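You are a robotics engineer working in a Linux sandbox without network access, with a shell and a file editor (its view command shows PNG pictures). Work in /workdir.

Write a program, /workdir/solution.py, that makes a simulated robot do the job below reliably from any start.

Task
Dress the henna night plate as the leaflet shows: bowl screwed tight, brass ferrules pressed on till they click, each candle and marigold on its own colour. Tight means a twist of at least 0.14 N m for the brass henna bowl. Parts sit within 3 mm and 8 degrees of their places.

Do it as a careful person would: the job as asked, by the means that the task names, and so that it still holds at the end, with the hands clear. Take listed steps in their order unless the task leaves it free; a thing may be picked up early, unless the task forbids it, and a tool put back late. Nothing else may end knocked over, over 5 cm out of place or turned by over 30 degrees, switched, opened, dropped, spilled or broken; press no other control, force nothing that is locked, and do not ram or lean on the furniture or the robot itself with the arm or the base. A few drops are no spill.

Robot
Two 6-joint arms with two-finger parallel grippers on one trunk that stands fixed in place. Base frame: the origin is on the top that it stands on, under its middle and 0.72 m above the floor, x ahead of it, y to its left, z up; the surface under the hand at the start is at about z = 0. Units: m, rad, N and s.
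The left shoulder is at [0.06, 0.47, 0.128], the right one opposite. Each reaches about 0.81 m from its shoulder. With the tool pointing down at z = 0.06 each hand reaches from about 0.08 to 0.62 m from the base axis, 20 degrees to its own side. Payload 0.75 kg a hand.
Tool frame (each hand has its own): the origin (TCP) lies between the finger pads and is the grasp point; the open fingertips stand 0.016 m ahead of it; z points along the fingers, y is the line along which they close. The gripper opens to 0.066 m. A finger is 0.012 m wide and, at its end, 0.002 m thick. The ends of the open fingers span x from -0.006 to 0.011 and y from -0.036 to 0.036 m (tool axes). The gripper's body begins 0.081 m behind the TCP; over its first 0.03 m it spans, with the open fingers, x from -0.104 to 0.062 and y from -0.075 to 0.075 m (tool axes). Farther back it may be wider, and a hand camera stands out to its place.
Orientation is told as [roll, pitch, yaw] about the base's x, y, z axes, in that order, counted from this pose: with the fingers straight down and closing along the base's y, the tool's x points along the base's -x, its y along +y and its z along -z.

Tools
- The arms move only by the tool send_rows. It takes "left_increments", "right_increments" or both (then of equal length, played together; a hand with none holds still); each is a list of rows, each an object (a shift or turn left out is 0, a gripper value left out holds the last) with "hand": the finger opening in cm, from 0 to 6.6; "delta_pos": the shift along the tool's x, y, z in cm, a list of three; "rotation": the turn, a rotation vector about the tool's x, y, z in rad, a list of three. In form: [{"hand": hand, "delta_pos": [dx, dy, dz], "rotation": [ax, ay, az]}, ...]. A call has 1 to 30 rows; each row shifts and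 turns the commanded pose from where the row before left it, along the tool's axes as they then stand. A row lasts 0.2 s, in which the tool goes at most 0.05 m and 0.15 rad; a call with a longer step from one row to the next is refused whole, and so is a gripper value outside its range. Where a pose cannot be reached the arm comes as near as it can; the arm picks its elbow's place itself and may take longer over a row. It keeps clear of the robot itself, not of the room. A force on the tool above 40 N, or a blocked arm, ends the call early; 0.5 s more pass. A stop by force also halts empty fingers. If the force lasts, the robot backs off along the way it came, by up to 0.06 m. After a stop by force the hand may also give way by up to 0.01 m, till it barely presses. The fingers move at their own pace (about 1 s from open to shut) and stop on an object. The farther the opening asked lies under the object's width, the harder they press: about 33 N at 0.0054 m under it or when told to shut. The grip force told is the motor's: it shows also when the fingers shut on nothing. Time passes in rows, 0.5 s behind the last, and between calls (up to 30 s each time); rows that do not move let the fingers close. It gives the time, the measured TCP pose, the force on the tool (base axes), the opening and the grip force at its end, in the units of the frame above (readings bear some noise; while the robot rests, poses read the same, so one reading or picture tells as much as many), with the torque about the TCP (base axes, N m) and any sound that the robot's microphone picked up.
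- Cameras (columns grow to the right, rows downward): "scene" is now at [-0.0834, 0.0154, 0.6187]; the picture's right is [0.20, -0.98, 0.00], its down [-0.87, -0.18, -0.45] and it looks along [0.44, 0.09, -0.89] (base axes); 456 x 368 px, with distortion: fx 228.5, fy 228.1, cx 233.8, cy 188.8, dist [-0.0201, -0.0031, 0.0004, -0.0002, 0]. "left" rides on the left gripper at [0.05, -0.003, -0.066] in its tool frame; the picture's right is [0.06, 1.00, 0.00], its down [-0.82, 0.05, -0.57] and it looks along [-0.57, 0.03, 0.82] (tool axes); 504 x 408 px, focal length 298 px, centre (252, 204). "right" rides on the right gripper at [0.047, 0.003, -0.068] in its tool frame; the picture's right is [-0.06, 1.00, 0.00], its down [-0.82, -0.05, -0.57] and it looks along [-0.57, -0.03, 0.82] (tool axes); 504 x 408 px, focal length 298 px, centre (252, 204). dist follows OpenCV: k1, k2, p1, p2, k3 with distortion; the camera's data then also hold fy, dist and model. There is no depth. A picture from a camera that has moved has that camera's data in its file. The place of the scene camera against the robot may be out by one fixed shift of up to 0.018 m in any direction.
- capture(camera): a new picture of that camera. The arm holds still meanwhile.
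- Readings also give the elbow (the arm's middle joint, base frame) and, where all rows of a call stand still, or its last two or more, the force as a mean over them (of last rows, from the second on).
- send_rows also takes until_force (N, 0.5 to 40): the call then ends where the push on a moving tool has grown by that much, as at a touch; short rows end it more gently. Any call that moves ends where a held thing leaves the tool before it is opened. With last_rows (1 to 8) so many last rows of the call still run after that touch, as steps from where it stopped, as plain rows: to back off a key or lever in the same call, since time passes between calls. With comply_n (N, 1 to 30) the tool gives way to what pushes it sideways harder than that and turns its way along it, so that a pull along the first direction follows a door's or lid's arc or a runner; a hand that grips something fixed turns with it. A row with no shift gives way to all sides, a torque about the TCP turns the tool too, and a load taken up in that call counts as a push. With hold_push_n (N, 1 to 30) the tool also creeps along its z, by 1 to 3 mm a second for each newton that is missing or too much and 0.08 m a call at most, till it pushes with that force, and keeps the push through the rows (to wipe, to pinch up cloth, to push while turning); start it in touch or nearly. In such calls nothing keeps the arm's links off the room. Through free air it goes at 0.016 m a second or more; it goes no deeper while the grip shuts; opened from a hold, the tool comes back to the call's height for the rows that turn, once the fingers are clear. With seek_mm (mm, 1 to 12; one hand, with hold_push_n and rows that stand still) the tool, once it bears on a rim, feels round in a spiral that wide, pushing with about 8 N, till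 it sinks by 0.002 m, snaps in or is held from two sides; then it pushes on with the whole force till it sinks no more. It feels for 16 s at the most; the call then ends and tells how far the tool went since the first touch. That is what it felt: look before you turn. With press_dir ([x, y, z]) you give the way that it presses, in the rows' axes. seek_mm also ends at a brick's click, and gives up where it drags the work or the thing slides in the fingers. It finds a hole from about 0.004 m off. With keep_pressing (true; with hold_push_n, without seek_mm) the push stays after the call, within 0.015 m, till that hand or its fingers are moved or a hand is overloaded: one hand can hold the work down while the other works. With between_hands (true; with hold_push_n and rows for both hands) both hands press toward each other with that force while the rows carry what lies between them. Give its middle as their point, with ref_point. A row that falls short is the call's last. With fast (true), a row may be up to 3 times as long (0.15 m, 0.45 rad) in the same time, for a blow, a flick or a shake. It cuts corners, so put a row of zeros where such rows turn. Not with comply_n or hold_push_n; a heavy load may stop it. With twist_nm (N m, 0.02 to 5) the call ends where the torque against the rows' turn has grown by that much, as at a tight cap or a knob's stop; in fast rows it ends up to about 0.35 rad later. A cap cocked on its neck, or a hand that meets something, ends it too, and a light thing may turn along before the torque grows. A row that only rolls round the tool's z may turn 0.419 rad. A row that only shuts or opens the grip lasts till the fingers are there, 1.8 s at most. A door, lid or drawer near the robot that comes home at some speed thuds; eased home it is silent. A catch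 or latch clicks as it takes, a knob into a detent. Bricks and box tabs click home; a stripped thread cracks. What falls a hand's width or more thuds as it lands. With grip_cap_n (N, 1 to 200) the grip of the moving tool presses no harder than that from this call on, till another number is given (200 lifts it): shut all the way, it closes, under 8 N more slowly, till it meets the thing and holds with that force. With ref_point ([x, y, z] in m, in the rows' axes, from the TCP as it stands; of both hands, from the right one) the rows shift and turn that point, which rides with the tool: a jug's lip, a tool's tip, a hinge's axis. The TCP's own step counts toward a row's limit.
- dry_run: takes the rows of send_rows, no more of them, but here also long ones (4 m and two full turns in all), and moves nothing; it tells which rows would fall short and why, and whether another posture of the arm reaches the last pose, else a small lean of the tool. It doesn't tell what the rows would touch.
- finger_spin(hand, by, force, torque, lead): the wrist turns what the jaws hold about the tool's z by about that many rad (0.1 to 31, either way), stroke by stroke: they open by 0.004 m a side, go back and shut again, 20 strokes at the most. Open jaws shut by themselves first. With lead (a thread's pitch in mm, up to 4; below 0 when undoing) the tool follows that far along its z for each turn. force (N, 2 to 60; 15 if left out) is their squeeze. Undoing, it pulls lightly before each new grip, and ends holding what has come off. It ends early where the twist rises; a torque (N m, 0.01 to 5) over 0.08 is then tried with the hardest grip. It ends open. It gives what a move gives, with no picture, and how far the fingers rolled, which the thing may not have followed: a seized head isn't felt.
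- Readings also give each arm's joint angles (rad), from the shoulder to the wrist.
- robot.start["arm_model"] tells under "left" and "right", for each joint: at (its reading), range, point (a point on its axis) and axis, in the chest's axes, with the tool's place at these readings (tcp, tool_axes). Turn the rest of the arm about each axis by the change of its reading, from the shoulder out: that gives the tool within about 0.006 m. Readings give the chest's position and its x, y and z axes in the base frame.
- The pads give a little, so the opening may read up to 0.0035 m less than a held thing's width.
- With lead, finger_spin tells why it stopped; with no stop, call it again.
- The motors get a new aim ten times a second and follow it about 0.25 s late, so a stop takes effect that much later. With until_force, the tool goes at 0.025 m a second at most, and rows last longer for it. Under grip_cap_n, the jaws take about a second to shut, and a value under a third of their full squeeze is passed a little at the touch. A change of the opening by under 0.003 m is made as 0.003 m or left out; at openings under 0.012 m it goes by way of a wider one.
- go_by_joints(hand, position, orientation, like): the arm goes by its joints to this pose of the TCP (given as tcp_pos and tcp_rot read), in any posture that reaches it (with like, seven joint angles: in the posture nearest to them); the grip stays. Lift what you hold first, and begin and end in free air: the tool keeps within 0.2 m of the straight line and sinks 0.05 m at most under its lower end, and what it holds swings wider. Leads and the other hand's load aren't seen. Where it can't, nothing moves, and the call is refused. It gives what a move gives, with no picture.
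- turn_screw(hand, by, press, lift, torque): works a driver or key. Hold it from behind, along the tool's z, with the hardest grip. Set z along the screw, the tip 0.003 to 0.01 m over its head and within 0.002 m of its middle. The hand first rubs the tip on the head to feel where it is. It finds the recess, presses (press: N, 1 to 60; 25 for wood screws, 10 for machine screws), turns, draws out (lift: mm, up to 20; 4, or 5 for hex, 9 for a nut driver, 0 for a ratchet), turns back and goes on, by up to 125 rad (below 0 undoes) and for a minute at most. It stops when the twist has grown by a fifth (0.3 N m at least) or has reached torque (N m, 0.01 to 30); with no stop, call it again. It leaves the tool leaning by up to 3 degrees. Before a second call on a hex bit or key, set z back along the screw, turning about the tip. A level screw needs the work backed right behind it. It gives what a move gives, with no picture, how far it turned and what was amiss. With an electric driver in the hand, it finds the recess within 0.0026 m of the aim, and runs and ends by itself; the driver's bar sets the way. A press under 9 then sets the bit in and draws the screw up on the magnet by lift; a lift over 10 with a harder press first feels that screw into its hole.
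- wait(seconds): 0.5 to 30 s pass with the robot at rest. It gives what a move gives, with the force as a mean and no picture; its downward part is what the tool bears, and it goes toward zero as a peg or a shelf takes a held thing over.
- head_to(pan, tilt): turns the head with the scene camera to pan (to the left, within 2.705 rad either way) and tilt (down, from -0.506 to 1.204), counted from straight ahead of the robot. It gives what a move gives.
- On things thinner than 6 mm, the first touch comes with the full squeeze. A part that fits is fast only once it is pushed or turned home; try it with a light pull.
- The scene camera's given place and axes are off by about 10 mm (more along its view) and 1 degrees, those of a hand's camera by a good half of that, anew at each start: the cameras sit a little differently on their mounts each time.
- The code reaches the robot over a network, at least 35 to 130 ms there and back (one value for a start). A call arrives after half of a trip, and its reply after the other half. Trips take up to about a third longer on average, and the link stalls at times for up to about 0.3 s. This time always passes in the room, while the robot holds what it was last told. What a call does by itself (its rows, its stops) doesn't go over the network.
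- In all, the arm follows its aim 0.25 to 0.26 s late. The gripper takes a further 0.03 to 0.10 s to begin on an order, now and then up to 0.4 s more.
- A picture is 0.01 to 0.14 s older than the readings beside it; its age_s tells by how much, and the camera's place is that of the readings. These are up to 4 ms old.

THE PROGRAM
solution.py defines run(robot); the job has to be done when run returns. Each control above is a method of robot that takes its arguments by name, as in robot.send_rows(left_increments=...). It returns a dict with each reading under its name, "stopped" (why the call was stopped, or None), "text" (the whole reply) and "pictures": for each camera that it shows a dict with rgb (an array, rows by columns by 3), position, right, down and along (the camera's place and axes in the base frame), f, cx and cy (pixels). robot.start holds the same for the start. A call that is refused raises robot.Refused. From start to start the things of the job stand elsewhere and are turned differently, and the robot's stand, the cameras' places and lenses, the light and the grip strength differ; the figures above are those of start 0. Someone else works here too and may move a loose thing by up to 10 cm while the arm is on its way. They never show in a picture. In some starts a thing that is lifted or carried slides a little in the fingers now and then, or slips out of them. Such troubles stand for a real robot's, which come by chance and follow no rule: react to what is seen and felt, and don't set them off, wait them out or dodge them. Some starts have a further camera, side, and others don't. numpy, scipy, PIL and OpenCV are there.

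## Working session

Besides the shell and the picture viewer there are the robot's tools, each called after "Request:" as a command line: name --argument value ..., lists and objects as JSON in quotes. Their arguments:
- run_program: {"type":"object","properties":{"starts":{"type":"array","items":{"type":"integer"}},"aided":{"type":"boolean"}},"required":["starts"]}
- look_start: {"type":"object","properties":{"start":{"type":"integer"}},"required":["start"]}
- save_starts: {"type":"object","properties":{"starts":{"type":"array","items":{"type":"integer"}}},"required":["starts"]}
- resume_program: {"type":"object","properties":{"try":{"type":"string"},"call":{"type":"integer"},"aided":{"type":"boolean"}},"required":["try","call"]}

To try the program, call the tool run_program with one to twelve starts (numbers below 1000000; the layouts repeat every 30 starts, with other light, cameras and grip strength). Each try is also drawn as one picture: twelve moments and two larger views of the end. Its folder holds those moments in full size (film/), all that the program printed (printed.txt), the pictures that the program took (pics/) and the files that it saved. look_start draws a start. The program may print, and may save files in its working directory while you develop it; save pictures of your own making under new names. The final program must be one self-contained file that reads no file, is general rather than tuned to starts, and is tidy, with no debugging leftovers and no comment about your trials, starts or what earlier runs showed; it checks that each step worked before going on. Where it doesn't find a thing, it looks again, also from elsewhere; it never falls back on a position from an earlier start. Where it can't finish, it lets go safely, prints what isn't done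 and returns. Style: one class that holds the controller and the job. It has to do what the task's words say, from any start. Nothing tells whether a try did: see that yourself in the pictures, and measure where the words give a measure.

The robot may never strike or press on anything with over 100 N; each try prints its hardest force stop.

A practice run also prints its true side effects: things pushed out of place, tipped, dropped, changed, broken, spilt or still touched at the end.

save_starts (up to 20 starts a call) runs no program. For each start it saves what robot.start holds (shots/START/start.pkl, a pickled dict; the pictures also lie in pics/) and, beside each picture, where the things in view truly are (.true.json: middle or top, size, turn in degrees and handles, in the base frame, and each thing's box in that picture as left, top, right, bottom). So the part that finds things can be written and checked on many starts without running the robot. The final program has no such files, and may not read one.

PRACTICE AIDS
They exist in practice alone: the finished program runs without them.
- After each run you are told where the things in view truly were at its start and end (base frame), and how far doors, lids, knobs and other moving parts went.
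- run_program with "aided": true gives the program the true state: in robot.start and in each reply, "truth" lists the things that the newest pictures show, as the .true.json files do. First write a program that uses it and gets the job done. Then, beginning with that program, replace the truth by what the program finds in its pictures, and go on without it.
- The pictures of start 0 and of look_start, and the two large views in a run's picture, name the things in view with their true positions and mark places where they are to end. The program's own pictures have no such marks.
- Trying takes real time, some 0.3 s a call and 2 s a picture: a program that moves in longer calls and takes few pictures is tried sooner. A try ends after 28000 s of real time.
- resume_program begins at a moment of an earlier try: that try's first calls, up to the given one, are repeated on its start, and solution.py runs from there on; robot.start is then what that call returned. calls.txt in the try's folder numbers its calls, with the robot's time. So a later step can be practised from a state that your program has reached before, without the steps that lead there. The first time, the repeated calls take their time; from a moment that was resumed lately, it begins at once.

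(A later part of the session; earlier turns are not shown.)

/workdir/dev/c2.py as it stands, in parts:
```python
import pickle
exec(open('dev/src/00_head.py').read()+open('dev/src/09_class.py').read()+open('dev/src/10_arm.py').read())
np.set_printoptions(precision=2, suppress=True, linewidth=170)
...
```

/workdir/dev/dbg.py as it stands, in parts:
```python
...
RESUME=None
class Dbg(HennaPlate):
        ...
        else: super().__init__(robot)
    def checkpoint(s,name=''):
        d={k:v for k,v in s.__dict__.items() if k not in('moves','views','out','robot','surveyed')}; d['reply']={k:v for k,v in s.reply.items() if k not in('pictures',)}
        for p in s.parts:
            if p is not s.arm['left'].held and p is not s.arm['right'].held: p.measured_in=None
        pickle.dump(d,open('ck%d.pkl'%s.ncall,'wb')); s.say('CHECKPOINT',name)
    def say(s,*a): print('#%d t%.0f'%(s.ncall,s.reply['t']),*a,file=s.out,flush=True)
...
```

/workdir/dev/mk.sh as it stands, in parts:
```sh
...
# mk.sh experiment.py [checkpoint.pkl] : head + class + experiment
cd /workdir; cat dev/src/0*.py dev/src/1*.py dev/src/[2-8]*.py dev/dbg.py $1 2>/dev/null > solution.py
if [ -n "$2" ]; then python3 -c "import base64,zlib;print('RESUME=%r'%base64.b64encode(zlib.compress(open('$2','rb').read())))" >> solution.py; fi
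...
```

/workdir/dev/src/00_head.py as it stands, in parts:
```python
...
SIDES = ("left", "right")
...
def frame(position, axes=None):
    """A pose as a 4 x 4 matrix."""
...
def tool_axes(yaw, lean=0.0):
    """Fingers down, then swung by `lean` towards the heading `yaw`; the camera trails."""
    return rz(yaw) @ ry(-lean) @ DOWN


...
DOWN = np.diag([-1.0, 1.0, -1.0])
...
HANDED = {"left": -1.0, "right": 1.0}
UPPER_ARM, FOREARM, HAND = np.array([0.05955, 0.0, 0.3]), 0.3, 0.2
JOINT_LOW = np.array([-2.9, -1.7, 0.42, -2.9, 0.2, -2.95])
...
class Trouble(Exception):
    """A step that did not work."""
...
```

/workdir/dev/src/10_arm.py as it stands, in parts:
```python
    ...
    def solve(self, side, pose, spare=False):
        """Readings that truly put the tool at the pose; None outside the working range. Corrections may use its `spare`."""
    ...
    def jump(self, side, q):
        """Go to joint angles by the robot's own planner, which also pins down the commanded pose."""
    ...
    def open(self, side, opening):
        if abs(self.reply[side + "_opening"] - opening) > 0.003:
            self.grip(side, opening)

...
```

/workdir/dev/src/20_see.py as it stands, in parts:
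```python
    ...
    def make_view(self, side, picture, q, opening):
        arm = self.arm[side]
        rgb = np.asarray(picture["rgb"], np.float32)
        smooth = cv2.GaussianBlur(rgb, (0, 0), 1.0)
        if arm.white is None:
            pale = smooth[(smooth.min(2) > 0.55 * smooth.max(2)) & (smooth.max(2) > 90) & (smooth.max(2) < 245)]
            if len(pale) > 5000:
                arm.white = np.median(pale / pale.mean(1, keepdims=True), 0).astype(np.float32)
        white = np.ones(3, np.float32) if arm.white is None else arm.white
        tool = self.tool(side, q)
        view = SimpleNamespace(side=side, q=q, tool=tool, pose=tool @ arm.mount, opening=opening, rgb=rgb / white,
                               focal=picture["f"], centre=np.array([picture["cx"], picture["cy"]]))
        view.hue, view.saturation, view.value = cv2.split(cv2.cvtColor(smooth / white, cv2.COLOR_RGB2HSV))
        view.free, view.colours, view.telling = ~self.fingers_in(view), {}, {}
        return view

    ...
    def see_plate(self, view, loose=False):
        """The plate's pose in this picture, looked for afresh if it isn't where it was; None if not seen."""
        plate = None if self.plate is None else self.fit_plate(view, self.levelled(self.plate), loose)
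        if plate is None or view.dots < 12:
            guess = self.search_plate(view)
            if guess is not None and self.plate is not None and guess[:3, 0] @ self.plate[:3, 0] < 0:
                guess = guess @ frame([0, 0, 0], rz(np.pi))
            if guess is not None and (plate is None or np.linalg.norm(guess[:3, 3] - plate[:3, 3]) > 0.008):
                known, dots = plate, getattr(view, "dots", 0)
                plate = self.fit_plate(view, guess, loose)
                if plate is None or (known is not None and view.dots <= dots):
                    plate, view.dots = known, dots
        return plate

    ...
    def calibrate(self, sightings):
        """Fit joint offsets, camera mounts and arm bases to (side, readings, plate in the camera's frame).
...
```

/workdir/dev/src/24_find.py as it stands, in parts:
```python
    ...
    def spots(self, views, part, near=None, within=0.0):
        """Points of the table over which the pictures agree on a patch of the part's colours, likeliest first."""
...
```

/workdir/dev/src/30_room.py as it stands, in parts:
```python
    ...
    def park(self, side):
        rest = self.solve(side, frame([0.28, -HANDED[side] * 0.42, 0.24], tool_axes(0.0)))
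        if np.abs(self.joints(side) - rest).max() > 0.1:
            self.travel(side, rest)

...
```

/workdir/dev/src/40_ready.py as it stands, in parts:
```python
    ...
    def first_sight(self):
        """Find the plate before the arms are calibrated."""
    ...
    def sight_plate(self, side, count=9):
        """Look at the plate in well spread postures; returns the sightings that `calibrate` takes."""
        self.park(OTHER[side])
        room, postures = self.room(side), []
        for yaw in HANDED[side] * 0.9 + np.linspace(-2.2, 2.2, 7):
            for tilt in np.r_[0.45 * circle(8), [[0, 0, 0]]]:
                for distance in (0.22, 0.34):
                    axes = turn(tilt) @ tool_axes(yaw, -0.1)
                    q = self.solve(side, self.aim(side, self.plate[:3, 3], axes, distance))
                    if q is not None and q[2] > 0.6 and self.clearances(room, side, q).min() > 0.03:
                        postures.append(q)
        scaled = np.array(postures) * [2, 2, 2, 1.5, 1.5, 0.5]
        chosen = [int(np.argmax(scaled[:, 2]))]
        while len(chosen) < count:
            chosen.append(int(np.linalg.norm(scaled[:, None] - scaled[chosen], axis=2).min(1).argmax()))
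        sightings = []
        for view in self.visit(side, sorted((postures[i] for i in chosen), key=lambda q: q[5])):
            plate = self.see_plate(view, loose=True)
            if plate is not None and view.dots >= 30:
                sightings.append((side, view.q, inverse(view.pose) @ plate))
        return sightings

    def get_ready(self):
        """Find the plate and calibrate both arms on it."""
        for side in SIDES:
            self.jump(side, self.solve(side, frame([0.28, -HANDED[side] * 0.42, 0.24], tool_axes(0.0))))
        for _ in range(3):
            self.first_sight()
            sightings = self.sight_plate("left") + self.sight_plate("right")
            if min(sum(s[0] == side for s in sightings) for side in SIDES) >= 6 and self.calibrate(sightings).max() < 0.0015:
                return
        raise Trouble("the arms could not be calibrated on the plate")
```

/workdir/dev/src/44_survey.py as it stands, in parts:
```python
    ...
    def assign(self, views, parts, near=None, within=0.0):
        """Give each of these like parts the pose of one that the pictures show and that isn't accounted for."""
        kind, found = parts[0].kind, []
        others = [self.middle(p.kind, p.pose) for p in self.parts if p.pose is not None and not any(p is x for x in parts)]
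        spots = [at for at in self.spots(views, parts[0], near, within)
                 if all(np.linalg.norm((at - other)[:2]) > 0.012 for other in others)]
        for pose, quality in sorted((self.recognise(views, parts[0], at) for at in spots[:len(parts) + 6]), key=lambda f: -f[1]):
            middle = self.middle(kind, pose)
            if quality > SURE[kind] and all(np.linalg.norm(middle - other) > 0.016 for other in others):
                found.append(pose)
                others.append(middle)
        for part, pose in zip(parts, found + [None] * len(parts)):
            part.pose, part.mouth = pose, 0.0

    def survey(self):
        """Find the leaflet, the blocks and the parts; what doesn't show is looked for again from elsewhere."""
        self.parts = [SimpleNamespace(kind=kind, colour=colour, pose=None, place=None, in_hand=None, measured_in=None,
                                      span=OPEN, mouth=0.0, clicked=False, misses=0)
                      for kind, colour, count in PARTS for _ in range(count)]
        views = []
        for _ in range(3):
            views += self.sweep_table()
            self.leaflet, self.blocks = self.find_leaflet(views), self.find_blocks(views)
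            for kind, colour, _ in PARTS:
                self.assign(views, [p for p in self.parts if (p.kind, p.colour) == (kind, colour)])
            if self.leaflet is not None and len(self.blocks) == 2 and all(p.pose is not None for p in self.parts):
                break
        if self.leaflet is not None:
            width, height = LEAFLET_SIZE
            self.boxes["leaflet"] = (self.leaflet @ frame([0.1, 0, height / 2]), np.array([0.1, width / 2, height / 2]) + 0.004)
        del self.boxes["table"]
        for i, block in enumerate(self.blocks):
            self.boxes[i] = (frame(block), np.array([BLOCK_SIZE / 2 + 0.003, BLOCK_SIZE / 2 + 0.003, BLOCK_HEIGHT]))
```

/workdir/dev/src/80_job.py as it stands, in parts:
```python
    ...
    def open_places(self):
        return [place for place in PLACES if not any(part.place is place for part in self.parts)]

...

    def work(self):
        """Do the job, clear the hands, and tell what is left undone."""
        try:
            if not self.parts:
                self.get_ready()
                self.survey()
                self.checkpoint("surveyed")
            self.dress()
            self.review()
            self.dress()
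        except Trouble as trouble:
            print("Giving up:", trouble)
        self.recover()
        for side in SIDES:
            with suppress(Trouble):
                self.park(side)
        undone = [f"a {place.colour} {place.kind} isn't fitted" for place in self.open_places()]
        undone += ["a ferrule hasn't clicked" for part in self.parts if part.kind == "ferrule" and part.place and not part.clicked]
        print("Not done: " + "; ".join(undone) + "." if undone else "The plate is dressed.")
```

```bash
cd /workdir && python3 - <<'E'
p='dev/src/80_job.py'; s=open(p).read()
a=s.index('    def work(self):')
s=s[:a]+'''    def persist(self, step):
        """Do a step of the job, with two more tries after a mishap."""
        for _ in range(2):
            try:
                return step()
            except Trouble as trouble:
                print("Trying again:", trouble)
                self.recover()
        return step()

    def work(self):
        """Do the job, clear the hands, and tell what is left undone."""
        try:
            for step in (self.get_ready, self.survey, self.dress, self.review, self.dress):
                self.persist(step)
        except Trouble as trouble:
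            print("Giving up:", trouble)
        self.recover()
        for side in SIDES:
            with suppress(Trouble):
                self.park(side)
        undone = [f"one {place.colour} {place.kind} isn't fitted" for place in self.open_places()]
        undone += ["one ferrule hasn't clicked" for part in self.parts if part.kind == "ferrule" and part.place and not part.clicked]
        print("Not done: " + "; ".join(undone) + "." if undone else "The plate is dressed.")
'''
open(p,'w').write(s)
p='dev/src/40_ready.py'; s=open(p).read()
a=s.index('        for _ in range(3):\n            self.first_sight()')
s=s[:a]+'''        self.first_sight()
        sightings = self.sight_plate("left") + self.sight_plate("right")
        if min(sum(s[0] == side for s in sightings) for side in SIDES) < 6 or self.calibrate(sightings).max() > 0.0015:
            raise Trouble("the arms could not be calibrated on the plate")
'''
s=s.replace('''            self.jump(side, self.solve(side, frame([0.28, -HANDED[side] * 0.42, 0.24], tool_axes(0.0))))''','''            self.jump(side, self.solve(side, REST[side]))''')
open(p,'w').write(s)
p='dev/src/30_room.py'; s=open(p).read()
s=s.replace("rest = self.solve(side, frame([0.28, -HANDED[side] * 0.42, 0.24], tool_axes(0.0)))","rest = self.solve(side, REST[side])")
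open(p,'w').write(s)
p='dev/src/00_head.py'; s=open(p).read()
s=s.replace('''UPPER_ARM, FOREARM''','''REST = {side: frame([0.28, -HANDED[side] * 0.42, 0.24], DOWN) for side in SIDES}
UPPER_ARM, FOREARM''',1)
open(p,'w').write(s)
p='dev/src/20_see.py'; s=open(p).read()
s=s.replace('''focal=picture["f"], centre=np.array([picture["cx"], picture["cy"]]))''','''focal=picture["f"], centre=np.array([picture["cx"], picture["cy"]]), dots=0)''').replace('getattr(view, "dots", 0)','view.dots')
open(p,'w').write(s)
p='dev/src/44_survey.py'; s=open(p).read()
s=s.replace('''        spots = [at for at in self.spots(views, parts[0], near, within)
''','''        spots = [at for at in (self.spots(views, parts[0], near, within) if views else [])
''')
open(p,'w').write(s)
p='dev/dbg.py'; s=open(p).read()
s=s.replace("    def checkpoint(s,name=''):","""    def get_ready(s):
        if not RESUME: super().get_ready()
    def survey(s):
        if not RESUME: super().survey(); s.checkpoint('surveyed')
    def recover(s):
        s.say('RECOVER'); super().recover()
    def checkpoint(s,name=''):""")
open(p,'w').write(s)
E
dev/mk.sh dev/full.py
```

```text
(no output)
```

Request:
run_program --starts '[20,21,24,25,26,27,28,29]' --aided true

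```text
start 20: the program ran to its end; ended at 1404 s after 969 calls; force stops 0; side effects: none; picture: runs/033_start20/film.png
truly, at the start (base frame, m): henna night plate middle [0.268, 0.044, 0.011], turned -90.0 degrees; candle middle [0.385, -0.145, 0.039], turned -180.0 degrees; plastic marigold middle [0.319, 0.236, 0.018], turned 3.0 degrees; candle middle [0.445, -0.145, 0.039], turned -180.0 degrees; plastic marigold middle [0.07, 0.144, 0.018], turned -12.0 degrees; candle middle [0.385, -0.205, 0.039], turned -180.0 degrees; plastic marigold middle [0.188, 0.247, 0.018], turned -24.0 degrees; candle middle [0.445, -0.205, 0.039], turned -180.0 degrees; plastic marigold middle [0.45, 0.247, 0.018], turned -164.0 degrees; brass henna bowl middle [0.089, 0.316, 0.025], turned -40.0 degrees; candle ferrule middle [0.281, -0.145, 0.013], turned 3.0 degrees; candle ferrule middle [0.241, -0.218, 0.013], turned -43.0 degrees; candle ferrule middle [0.092, 0.011, 0.013], turned -118.0 degrees; candle ferrule middle [0.144, -0.14, 0.013], turned 44.0 degrees; kara bangle middle [0.32, -0.49, 0.008], turned -90.0 degrees; lac bangle middle [0.32, -0.395, 0.006], turned -90.0 degrees
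truly, at the end (base frame, m): henna night plate middle [0.264, 0.049, 0.011], turned -91.0 degrees; candle middle [0.324, -0.013, 0.058], turned -167.0 degrees; plastic marigold middle [0.265, 0.137, 0.024], turned -7.0 degrees; candle middle [0.326, 0.109, 0.058], turned 82.0 degrees; plastic marigold middle [0.176, 0.05, 0.024], turned -99.0 degrees; candle middle [0.204, 0.11, 0.058], turned -156.0 degrees; plastic marigold middle [0.263, -0.038, 0.024], turned 95.0 degrees; candle middle [0.202, -0.011, 0.058], turned -140.0 degrees; plastic marigold middle [0.352, 0.048, 0.024], turned 119.0 degrees; brass henna bowl middle [0.264, 0.049, 0.029], turned -42.0 degrees; candle ferrule middle [0.324, -0.012, 0.021], turned -3.0 degrees; candle ferrule middle [0.203, -0.011, 0.021], turned 79.0 degrees; candle ferrule middle [0.326, 0.109, 0.021], turned 122.0 degrees; candle ferrule middle [0.204, 0.111, 0.021], turned 132.0 degrees; lac bangle middle [0.32, -0.395, 0.006], turned -90.0 degrees; lac bangle middle [0.225, -0.395, 0.006], turned -90.0 degrees
The plate is dressed.

start 21: the program ran to its end; ended at 1263 s after 882 calls; force stops 0; side effects: none; picture: runs/033_start21/film.png
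truly, at the start (base frame, m): henna night plate middle [0.256, 0.023, 0.011], turned -7.0 degrees; candle middle [0.385, -0.195, 0.039], turned -180.0 degrees; plastic marigold middle [0.217, 0.403, 0.018], turned 159.0 degrees; candle middle [0.445, -0.195, 0.039], turned -180.0 degrees; plastic marigold middle [0.062, 0.112, 0.018], turned 126.0 degrees; candle middle [0.385, -0.255, 0.039], turned -180.0 degrees; plastic marigold middle [0.122, 0.223, 0.018], turned 145.0 degrees; candle middle [0.445, -0.255, 0.039], turned -180.0 degrees; plastic marigold middle [0.476, 0.381, 0.018], turned 125.0 degrees; brass henna bowl middle [0.457, 0.282, 0.025], turned 156.0 degrees; candle ferrule middle [0.38, -0.342, 0.013], turned -151.0 degrees; candle ferrule middle [0.213, -0.202, 0.013], turned -99.0 degrees; candle ferrule middle [0.469, 0.151, 0.013], turned 126.0 degrees; candle ferrule middle [0.302, -0.177, 0.013], turned 3.0 degrees; leaflet middle [0.615, -0.028, 0.133], turned -93.0 degrees
truly, at the end (base frame, m): henna night plate middle [0.255, 0.026, 0.011], turned -7.0 degrees; candle middle [0.323, 0.079, 0.058], turned -143.0 degrees; plastic marigold middle [0.343, 0.015, 0.024], turned 143.0 degrees; candle middle [0.308, -0.042, 0.058], turned -153.0 degrees; plastic marigold middle [0.266, 0.113, 0.024], turned 74.0 degrees; candle middle [0.188, -0.027, 0.058], turned -143.0 degrees; plastic marigold middle [0.168, 0.037, 0.024], turned 162.0 degrees; candle middle [0.202, 0.093, 0.058], turned -148.0 degrees; plastic marigold middle [0.245, -0.062, 0.024], turned 51.0 degrees; brass henna bowl middle [0.255, 0.026, 0.029], turned 114.0 degrees; candle ferrule middle [0.308, -0.042, 0.021], turned -141.0 degrees; candle ferrule middle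 [0.202, 0.093, 0.021], turned 24.0 degrees; candle ferrule middle [0.187, -0.027, 0.021], turned 145.0 degrees; candle ferrule middle [0.323, 0.079, 0.021], turned -32.0 degrees; lac bangle middle [0.32, -0.445, 0.006], turned -90.0 degrees; lac bangle middle [0.225, -0.445, 0.006], turned -90.0 degrees
The plate is dressed.

start 24: the program ran to its end; ended at 1324 s after 902 calls; force stops 0; side effects: none; picture: runs/033_start24/film.png
truly, at the start (base frame, m): henna night plate middle [0.323, 0.041, 0.011], turned -4.0 degrees; candle middle [0.385, -0.195, 0.039], turned 180.0 degrees; candle middle [0.445, -0.195, 0.039], turned 180.0 degrees; candle middle [0.385, -0.255, 0.039], turned 180.0 degrees; plastic marigold middle [0.059, 0.241, 0.018], turned -166.0 degrees; plastic marigold middle [0.334, 0.244, 0.018], turned 131.0 degrees; brass henna bowl middle [0.421, 0.331, 0.025], turned 165.0 degrees; candle ferrule middle [0.135, 0.053, 0.013], turned -64.0 degrees; candle ferrule middle [0.149, -0.171, 0.013], turned -44.0 degrees; candle ferrule middle [0.479, -0.374, 0.013], turned -33.0 degrees; candle ferrule middle [0.404, -0.152, 0.013], turned 60.0 degrees; leaflet middle [0.586, -0.033, 0.133], turned -88.0 degrees; lac bangle middle [0.32, -0.445, 0.006], turned -90.0 degrees; lac bangle middle [0.225, -0.445, 0.006], turned -90.0 degrees
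truly, at the end (base frame, m): henna night plate middle [0.32, 0.036, 0.011], turned -3.0 degrees; candle middle [0.384, 0.094, 0.058], turned 97.0 degrees; plastic marigold middle [0.408, 0.032, 0.024], turned 19.0 degrees; candle middle [0.262, 0.1, 0.058], turned -127.0 degrees; plastic marigold middle [0.325, 0.125, 0.024], turned 77.0 degrees; candle middle [0.256, -0.021, 0.058], turned -149.0 degrees; plastic marigold middle [0.232, 0.041, 0.024], turned -159.0 degrees; candle middle [0.377, -0.027, 0.058], turned -154.0 degrees; plastic marigold middle [0.316, -0.052, 0.024], turned 132.0 degrees; brass henna bowl middle [0.32, 0.036, 0.029], turned 131.0 degrees; candle ferrule middle [0.384, 0.094, 0.021], turned -19.0 degrees; candle ferrule middle [0.256, -0.021, 0.021], turned -93.0 degrees; candle ferrule middle [0.263, 0.1, 0.021], turned 144.0 degrees; candle ferrule middle [0.378, -0.028, 0.021], turned 165.0 degrees; lac bangle middle [0.32, -0.445, 0.006], turned -90.0 degrees; lac bangle middle [0.225, -0.445, 0.006], turned -90.0 degrees
The plate is dressed.

start 25: the program ran to its end; ended at 1377 s after 934 calls; force stops 0; side effects: none; picture: runs/033_start25/film.png
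truly, at the start (base frame, m): henna night plate middle [0.344, 0.013, 0.011], turned -95.0 degrees; candle middle [0.385, -0.195, 0.039], turned 180.0 degrees; plastic marigold middle [0.162, 0.121, 0.018], turned 134.0 degrees; candle middle [0.445, -0.195, 0.039], turned 180.0 degrees; plastic marigold middle [0.494, 0.324, 0.018], turned 100.0 degrees; candle middle [0.385, -0.255, 0.039], turned 180.0 degrees; plastic marigold middle [0.102, 0.209, 0.018], turned -96.0 degrees; candle middle [0.445, -0.255, 0.039], turned 180.0 degrees; plastic marigold middle [0.322, 0.21, 0.018], turned 147.0 degrees; brass henna bowl middle [0.409, 0.302, 0.025], turned -4.0 degrees; candle ferrule middle [0.072, -0.096, 0.013], turned -66.0 degrees; candle ferrule middle [0.535, -0.31, 0.013], turned -42.0 degrees; candle ferrule middle [0.459, -0.325, 0.013], turned -170.0 degrees; candle ferrule middle [0.142, -0.092, 0.013], turned -65.0 degrees; leaflet middle [0.606, -0.004, 0.133], turned -94.0 degrees; lac bangle middle [0.32, -0.445, 0.006], turned -90.0 degrees
truly, at the end (base frame, m): henna night plate middle [0.341, 0.014, 0.011], turned -94.0 degrees; candle middle [0.398, -0.051, 0.058], turned -170.0 degrees; plastic marigold middle [0.336, -0.073, 0.024], turned 133.0 degrees; candle middle [0.406, 0.071, 0.058], turned -115.0 degrees; plastic marigold middle [0.254, 0.02, 0.024], turned 74.0 degrees; candle middle [0.285, 0.079, 0.058], turned -165.0 degrees; plastic marigold middle [0.347, 0.102, 0.024], turned -155.0 degrees; candle middle [0.277, -0.043, 0.058], turned -145.0 degrees; plastic marigold middle [0.429, 0.008, 0.024], turned -68.0 degrees; brass henna bowl middle [0.341, 0.014, 0.029], turned 61.0 degrees; candle ferrule middle [0.406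, 0.071, 0.021], turned 105.0 degrees; candle ferrule middle [0.277, -0.042, 0.021], turned -91.0 degrees; candle ferrule middle [0.398, -0.05, 0.021], turned -177.0 degrees; candle ferrule middle [0.285, 0.079, 0.021], turned -13.0 degrees; lac bangle middle [0.32, -0.445, 0.006], turned -90.0 degrees; lac bangle middle [0.225, -0.445, 0.006], turned -90.0 degrees
The plate is dressed.

start 26: the program ran to its end; ended at 1315 s after 889 calls; force stops 0; side effects: none; picture: runs/033_start26/film.png
truly, at the start (base frame, m): henna night plate middle [0.365, 0.024, 0.011], turned -89.0 degrees; candle middle [0.385, -0.195, 0.039], turned 180.0 degrees; plastic marigold middle [0.196, -0.105, 0.018], turned -27.0 degrees; candle middle [0.445, -0.195, 0.039], turned 180.0 degrees; plastic marigold middle [0.494, 0.285, 0.018], turned -14.0 degrees; candle middle [0.385, -0.255, 0.039], turned 180.0 degrees; plastic marigold middle [0.367, 0.224, 0.018], turned -152.0 degrees; candle middle [0.445, -0.255, 0.039], turned 180.0 degrees; plastic marigold middle [0.266, 0.195, 0.018], turned 36.0 degrees; brass henna bowl middle [0.363, 0.426, 0.025], turned 139.0 degrees; candle ferrule middle [0.077, -0.175, 0.013], turned -36.0 degrees; candle ferrule middle [0.461, -0.297, 0.013], turned -27.0 degrees; candle ferrule middle [0.318, -0.137, 0.013], turned 23.0 degrees; candle ferrule middle [0.148, -0.21, 0.013], turned 40.0 degrees; leaflet middle [0.629, -0.025, 0.133], turned -89.0 degrees; lac bangle middle [0.32, -0.445, 0.006], turned -90.0 degrees
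truly, at the end (base frame, m): henna night plate middle [0.362, 0.026, 0.011], turned -88.0 degrees; candle middle [0.3, 0.085, 0.058], turned -159.0 degrees; plastic marigold middle [0.365, -0.062, 0.024], turned -61.0 degrees; candle middle [0.421, 0.089, 0.058], turned -114.0 degrees; plastic marigold middle [0.45, 0.029, 0.024], turned -63.0 degrees; candle middle [0.424, -0.033, 0.058], turned -164.0 degrees; plastic marigold middle [0.359, 0.114, 0.024], turned -151.0 degrees; candle middle [0.303, -0.037, 0.058], turned -148.0 degrees; plastic marigold middle [0.274, 0.023, 0.024], turned -42.0 degrees; brass henna bowl middle [0.362, 0.026, 0.029], turned -179.0 degrees; candle ferrule middle [0.303, -0.037, 0.021], turned -157.0 degrees; candle ferrule middle [0.299, 0.085, 0.021], turned 80.0 degrees; candle ferrule middle [0.425, -0.033, 0.021], turned -163.0 degrees; candle ferrule middle [0.421, 0.089, 0.021], turned -110.0 degrees; lac bangle middle [0.32, -0.445, 0.006], turned -90.0 degrees; lac bangle middle [0.225, -0.445, 0.006], turned -90.0 degrees
The plate is dressed.

start 27: the program ran to its end; ended at 1356 s after 920 calls; force stops 0; side effects: none; picture: runs/033_start27/film.png
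truly, at the start (base frame, m): henna night plate middle [0.364, 0.021, 0.011], turned -90.0 degrees; candle middle [0.385, -0.145, 0.039], turned 180.0 degrees; plastic marigold middle [0.275, 0.426, 0.018], turned 100.0 degrees; candle middle [0.445, -0.145, 0.039], turned 180.0 degrees; plastic marigold middle [0.409, 0.382, 0.018], turned 150.0 degrees; candle middle [0.385, -0.205, 0.039], turned 180.0 degrees; plastic marigold middle [0.148, 0.163, 0.018], turned 83.0 degrees; candle middle [0.445, -0.205, 0.039], turned 180.0 degrees; plastic marigold middle [0.435, 0.189, 0.018], turned -123.0 degrees; brass henna bowl middle [0.32, 0.209, 0.025], turned -151.0 degrees; candle ferrule middle [0.201, -0.03, 0.013], turned -3.0 degrees; candle ferrule middle [0.337, -0.266, 0.013], turned 87.0 degrees; candle ferrule middle [0.529, -0.219, 0.013], turned 84.0 degrees; candle ferrule middle [0.284, -0.163, 0.013], turned -166.0 degrees; leaflet middle [0.615, 0.114, 0.133], turned -92.0 degrees; lac bangle middle [0.32, -0.395, 0.006], turned -90.0 degrees
truly, at the end (base frame, m): henna night plate middle [0.358, 0.027, 0.011], turned -90.0 degrees; candle middle [0.419, -0.034, 0.058], turned -175.0 degrees; plastic marigold middle [0.358, 0.115, 0.024], turned 100.0 degrees; candle middle [0.419, 0.088, 0.058], turned 122.0 degrees; plastic marigold middle [0.27, 0.027, 0.024], turned -156.0 degrees; candle middle [0.297, 0.088, 0.058], turned -156.0 degrees; plastic marigold middle [0.358, -0.061, 0.024], turned 91.0 degrees; candle middle [0.297, -0.034, 0.058], turned -150.0 degrees; plastic marigold middle [0.446, 0.026, 0.024], turned -142.0 degrees; brass henna bowl middle [0.358, 0.027, 0.029], turned 128.0 degrees; candle ferrule middle [0.419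, 0.088, 0.021], turned 61.0 degrees; candle ferrule middle [0.297, 0.088, 0.021], turned -64.0 degrees; candle ferrule middle [0.297, -0.034, 0.021], turned -64.0 degrees; candle ferrule middle [0.418, -0.034, 0.021], turned -101.0 degrees; lac bangle middle [0.32, -0.395, 0.006], turned -90.0 degrees; lac bangle middle [0.225, -0.395, 0.006], turned -90.0 degrees
Trying again: the ferrule isn't where it was
The plate is dressed.

start 28: the program ran to its end; ended at 1535 s after 1000 calls; force stops 0; side effects: none; picture: runs/033_start28/film.png
truly, at the start (base frame, m): henna night plate middle [0.329, 0.01, 0.011], turned -89.0 degrees; candle middle [0.385, -0.195, 0.039], turned 180.0 degrees; plastic marigold middle [0.406, 0.318, 0.018], turned 120.0 degrees; candle middle [0.445, -0.195, 0.039], turned 180.0 degrees; plastic marigold middle [0.175, 0.337, 0.018], turned -41.0 degrees; candle middle [0.385, -0.255, 0.039], turned 180.0 degrees; plastic marigold middle [0.295, 0.189, 0.018], turned -84.0 degrees; candle middle [0.445, -0.255, 0.039], turned 180.0 degrees; plastic marigold middle [0.367, 0.388, 0.018], turned -71.0 degrees; brass henna bowl middle [0.421, 0.226, 0.025], turned -120.0 degrees; candle ferrule middle [0.564, -0.235, 0.013], turned -17.0 degrees; candle ferrule middle [0.25, -0.221, 0.013], turned 131.0 degrees; candle ferrule middle [0.085, -0.054, 0.013], turned 165.0 degrees; candle ferrule middle [0.566, -0.301, 0.013], turned -96.0 degrees; leaflet middle [0.615, 0.061, 0.133], turned -92.0 degrees; lac bangle middle [0.32, -0.445, 0.006], turned -90.0 degrees
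truly, at the end (base frame, m): henna night plate middle [0.327, 0.002, 0.011], turned -90.0 degrees; candle middle [0.388, -0.059, 0.058], turned -169.0 degrees; plastic marigold middle [0.327, 0.09, 0.024], turned 3.0 degrees; candle middle [0.267, -0.06, 0.058], turned -156.0 degrees; plastic marigold middle [0.415, 0.002, 0.024], turned 126.0 degrees; candle middle [0.266, 0.062, 0.058], turned -149.0 degrees; plastic marigold middle [0.327, -0.086, 0.024], turned -63.0 degrees; candle middle [0.387, 0.063, 0.058], turned -101.0 degrees; plastic marigold middle [0.239, 0.001, 0.024], turned -107.0 degrees; brass henna bowl middle [0.327, 0.002, 0.029], turned -145.0 degrees; candle ferrule middle [0.266, 0.062, 0.021], turned 47.0 degrees; candle ferrule middle [0.389, -0.059, 0.021], turned -51.0 degrees; candle ferrule middle [0.267, -0.059, 0.021], turned -151.0 degrees; candle ferrule middle [0.388, 0.063, 0.021], turned 29.0 degrees; lac bangle middle [0.32, -0.445, 0.006], turned -90.0 degrees; lac bangle middle [0.225, -0.445, 0.006], turned -90.0 degrees
Trying again: the ferrule isn't where it was
Trying again: stopped in row 6 (left hand): the held thing left the tool; the commanded pose is now the measured one
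The plate is dressed.

start 29: the program ran to its end; ended at 1495 s after 972 calls; force stops 0; side effects: none; picture: runs/033_start29/film.png
truly, at the start (base frame, m): henna night plate middle [0.299, 0.083, 0.011], turned 0.0 degrees; candle middle [0.385, -0.145, 0.039], turned 180.0 degrees; plastic marigold middle [0.273, 0.485, 0.018], turned -100.0 degrees; candle middle [0.445, -0.145, 0.039], turned 180.0 degrees; plastic marigold middle [0.067, 0.336, 0.018], turned 36.0 degrees; candle middle [0.385, -0.205, 0.039], turned 180.0 degrees; plastic marigold middle [0.081, 0.242, 0.018], turned 13.0 degrees; candle middle [0.445, -0.205, 0.039], turned 180.0 degrees; plastic marigold middle [0.069, 0.11, 0.018], turned 42.0 degrees; brass henna bowl middle [0.473, 0.331, 0.025], turned 31.0 degrees; candle ferrule middle [0.435, -0.101, 0.013], turned -172.0 degrees; candle ferrule middle [0.12, -0.172, 0.013], turned -115.0 degrees; candle ferrule middle [0.275, -0.111, 0.013], turned -118.0 degrees; candle ferrule middle [0.38, -0.102, 0.013], turned -92.0 degrees; leaflet middle [0.585, -0.052, 0.133], turned -91.0 degrees; lac bangle middle [0.32, -0.395, 0.006], turned -90.0 degrees
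truly, at the end (base frame, m): henna night plate middle [0.296, 0.087, 0.011], turned 0.0 degrees; candle middle [0.235, 0.026, 0.058], turned -150.0 degrees; plastic marigold middle [0.208, 0.087, 0.024], turned -31.0 degrees; candle middle [0.357, 0.026, 0.058], turned -149.0 degrees; plastic marigold middle [0.297, 0.175, 0.024], turned 152.0 degrees; candle middle [0.358, 0.147, 0.058], turned -120.0 degrees; plastic marigold middle [0.385, 0.086, 0.024], turned 9.0 degrees; candle middle [0.236, 0.148, 0.058], turned -126.0 degrees; plastic marigold middle [0.296, -0.001, 0.024], turned 1.0 degrees; brass henna bowl middle [0.296, 0.087, 0.029], turned -10.0 degrees; candle ferrule middle [0.357, 0.147, 0.021], turned -22.0 degrees; candle ferrule middle [0.235, 0.026, 0.021], turned -79.0 degrees; candle ferrule middle [0.236, 0.148, 0.021], turned 161.0 degrees; candle ferrule middle [0.357, 0.026, 0.021], turned 13.0 degrees; lac bangle middle [0.32, -0.395, 0.006], turned -90.0 degrees; lac bangle middle [0.225, -0.395, 0.006], turned -90.0 degrees
The plate is dressed.
```

```bash
cd /workdir && cat dev/final.sh && cat dev/mk.sh && ls dev/src && wc -l dev/src/*.py && ls runs | tail -20
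```

```text
#!/bin/bash
# the tidy program: no debugging lines
cd /workdir; { cat dev/src/0*.py dev/src/1*.py dev/src/[2-8]*.py | grep -vE '^\s*self\.(say|state|rel|checkpoint)\('; printf '\n\ndef run(robot):\n    HennaPlate(robot).work()\n'; } > solution.py
python3 -c "import ast;ast.parse(open('solution.py').read())"; grep -n "self\.say\|self\.state\|self\.rel(\|self\.true\|checkpoint" solution.py; python3 -m pyflakes solution.py 2>/dev/null; wc -l solution.py
#!/bin/bash
# mk.sh experiment.py [checkpoint.pkl] : head + class + experiment
cd /workdir; cat dev/src/0*.py dev/src/1*.py dev/src/[2-8]*.py dev/dbg.py $1 2>/dev/null > solution.py
if [ -n "$2" ]; then python3 -c "import base64,zlib;print('RESUME=%r'%base64.b64encode(zlib.compress(open('$2','rb').read())))" >> solution.py; fi
python3 -c "import ast;ast.parse(open('solution.py').read())"
00_head.py
01_col.py
02_geo.py
09_class.py
10_arm.py
20_see.py
22_part.py
24_find.py
30_room.py
40_ready.py
44_survey.py
46_locate.py
50_plan.py
60_handle.py
70_fit.py
80_job.py
   129 dev/src/00_head.py
    45 dev/src/01_col.py
    51 dev/src/02_geo.py
    19 dev/src/09_class.py
   205 dev/src/10_arm.py
   195 dev/src/20_see.py
   165 dev/src/22_part.py
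   149 dev/src/24_find.py
   143 dev/src/30_room.py
    44 dev/src/40_ready.py
    84 dev/src/44_survey.py
    58 dev/src/46_locate.py
   127 dev/src/50_plan.py
   142 dev/src/60_handle.py
   248 dev/src/70_fit.py
   123 dev/src/80_job.py
  1927 total
030_start15
030_start16
030_start8
031_start15
032_start17
032_start18
032_start19
032_start20
032_start21
032_start22
032_start23
032_start24
033_start20
033_start21
033_start24
033_start25
033_start26
033_start27
033_start28
033_start29
```

```bash
cat /tmp/bash_jobs.1000/37c7e78a3a83/stdout | tail -30; cat /tmp/bash_jobs.1000/37c7e78a3a83/stderr | tail
```

```text
 1.69310366 2.38178504]
0 F:r90e(3.6)_l-40^l20 66s
1  34s
2  58s
3  47s
4  33s
5 F:r110(3.3)_r50^r20 51s
6  36s
7 F:r100(3.4)_r50^r20 47s
8  42s
9  34s
10  34s
11  49s
12  49s
13  58s
14 F:r-90e(3.3)_r-40^r20 M:l-130(2.3)_l50 49s
15  32s
16  40s
17 F:r-110(3.3)_r50^r20 M:l-30(2.5)^l30 65s
18  32s
19  45s
20  40s
21 M:l140(2.6)_l50 36s
22 M:l-30(2.4)^r20 58s
23  37s
25  44s
26 F:r90e(4.5)_r50^l20 46s
27  46s
28  45s
29 F:r90e(3.7)_r-40^l20 M:l-30(2.4)^l30 56s
```

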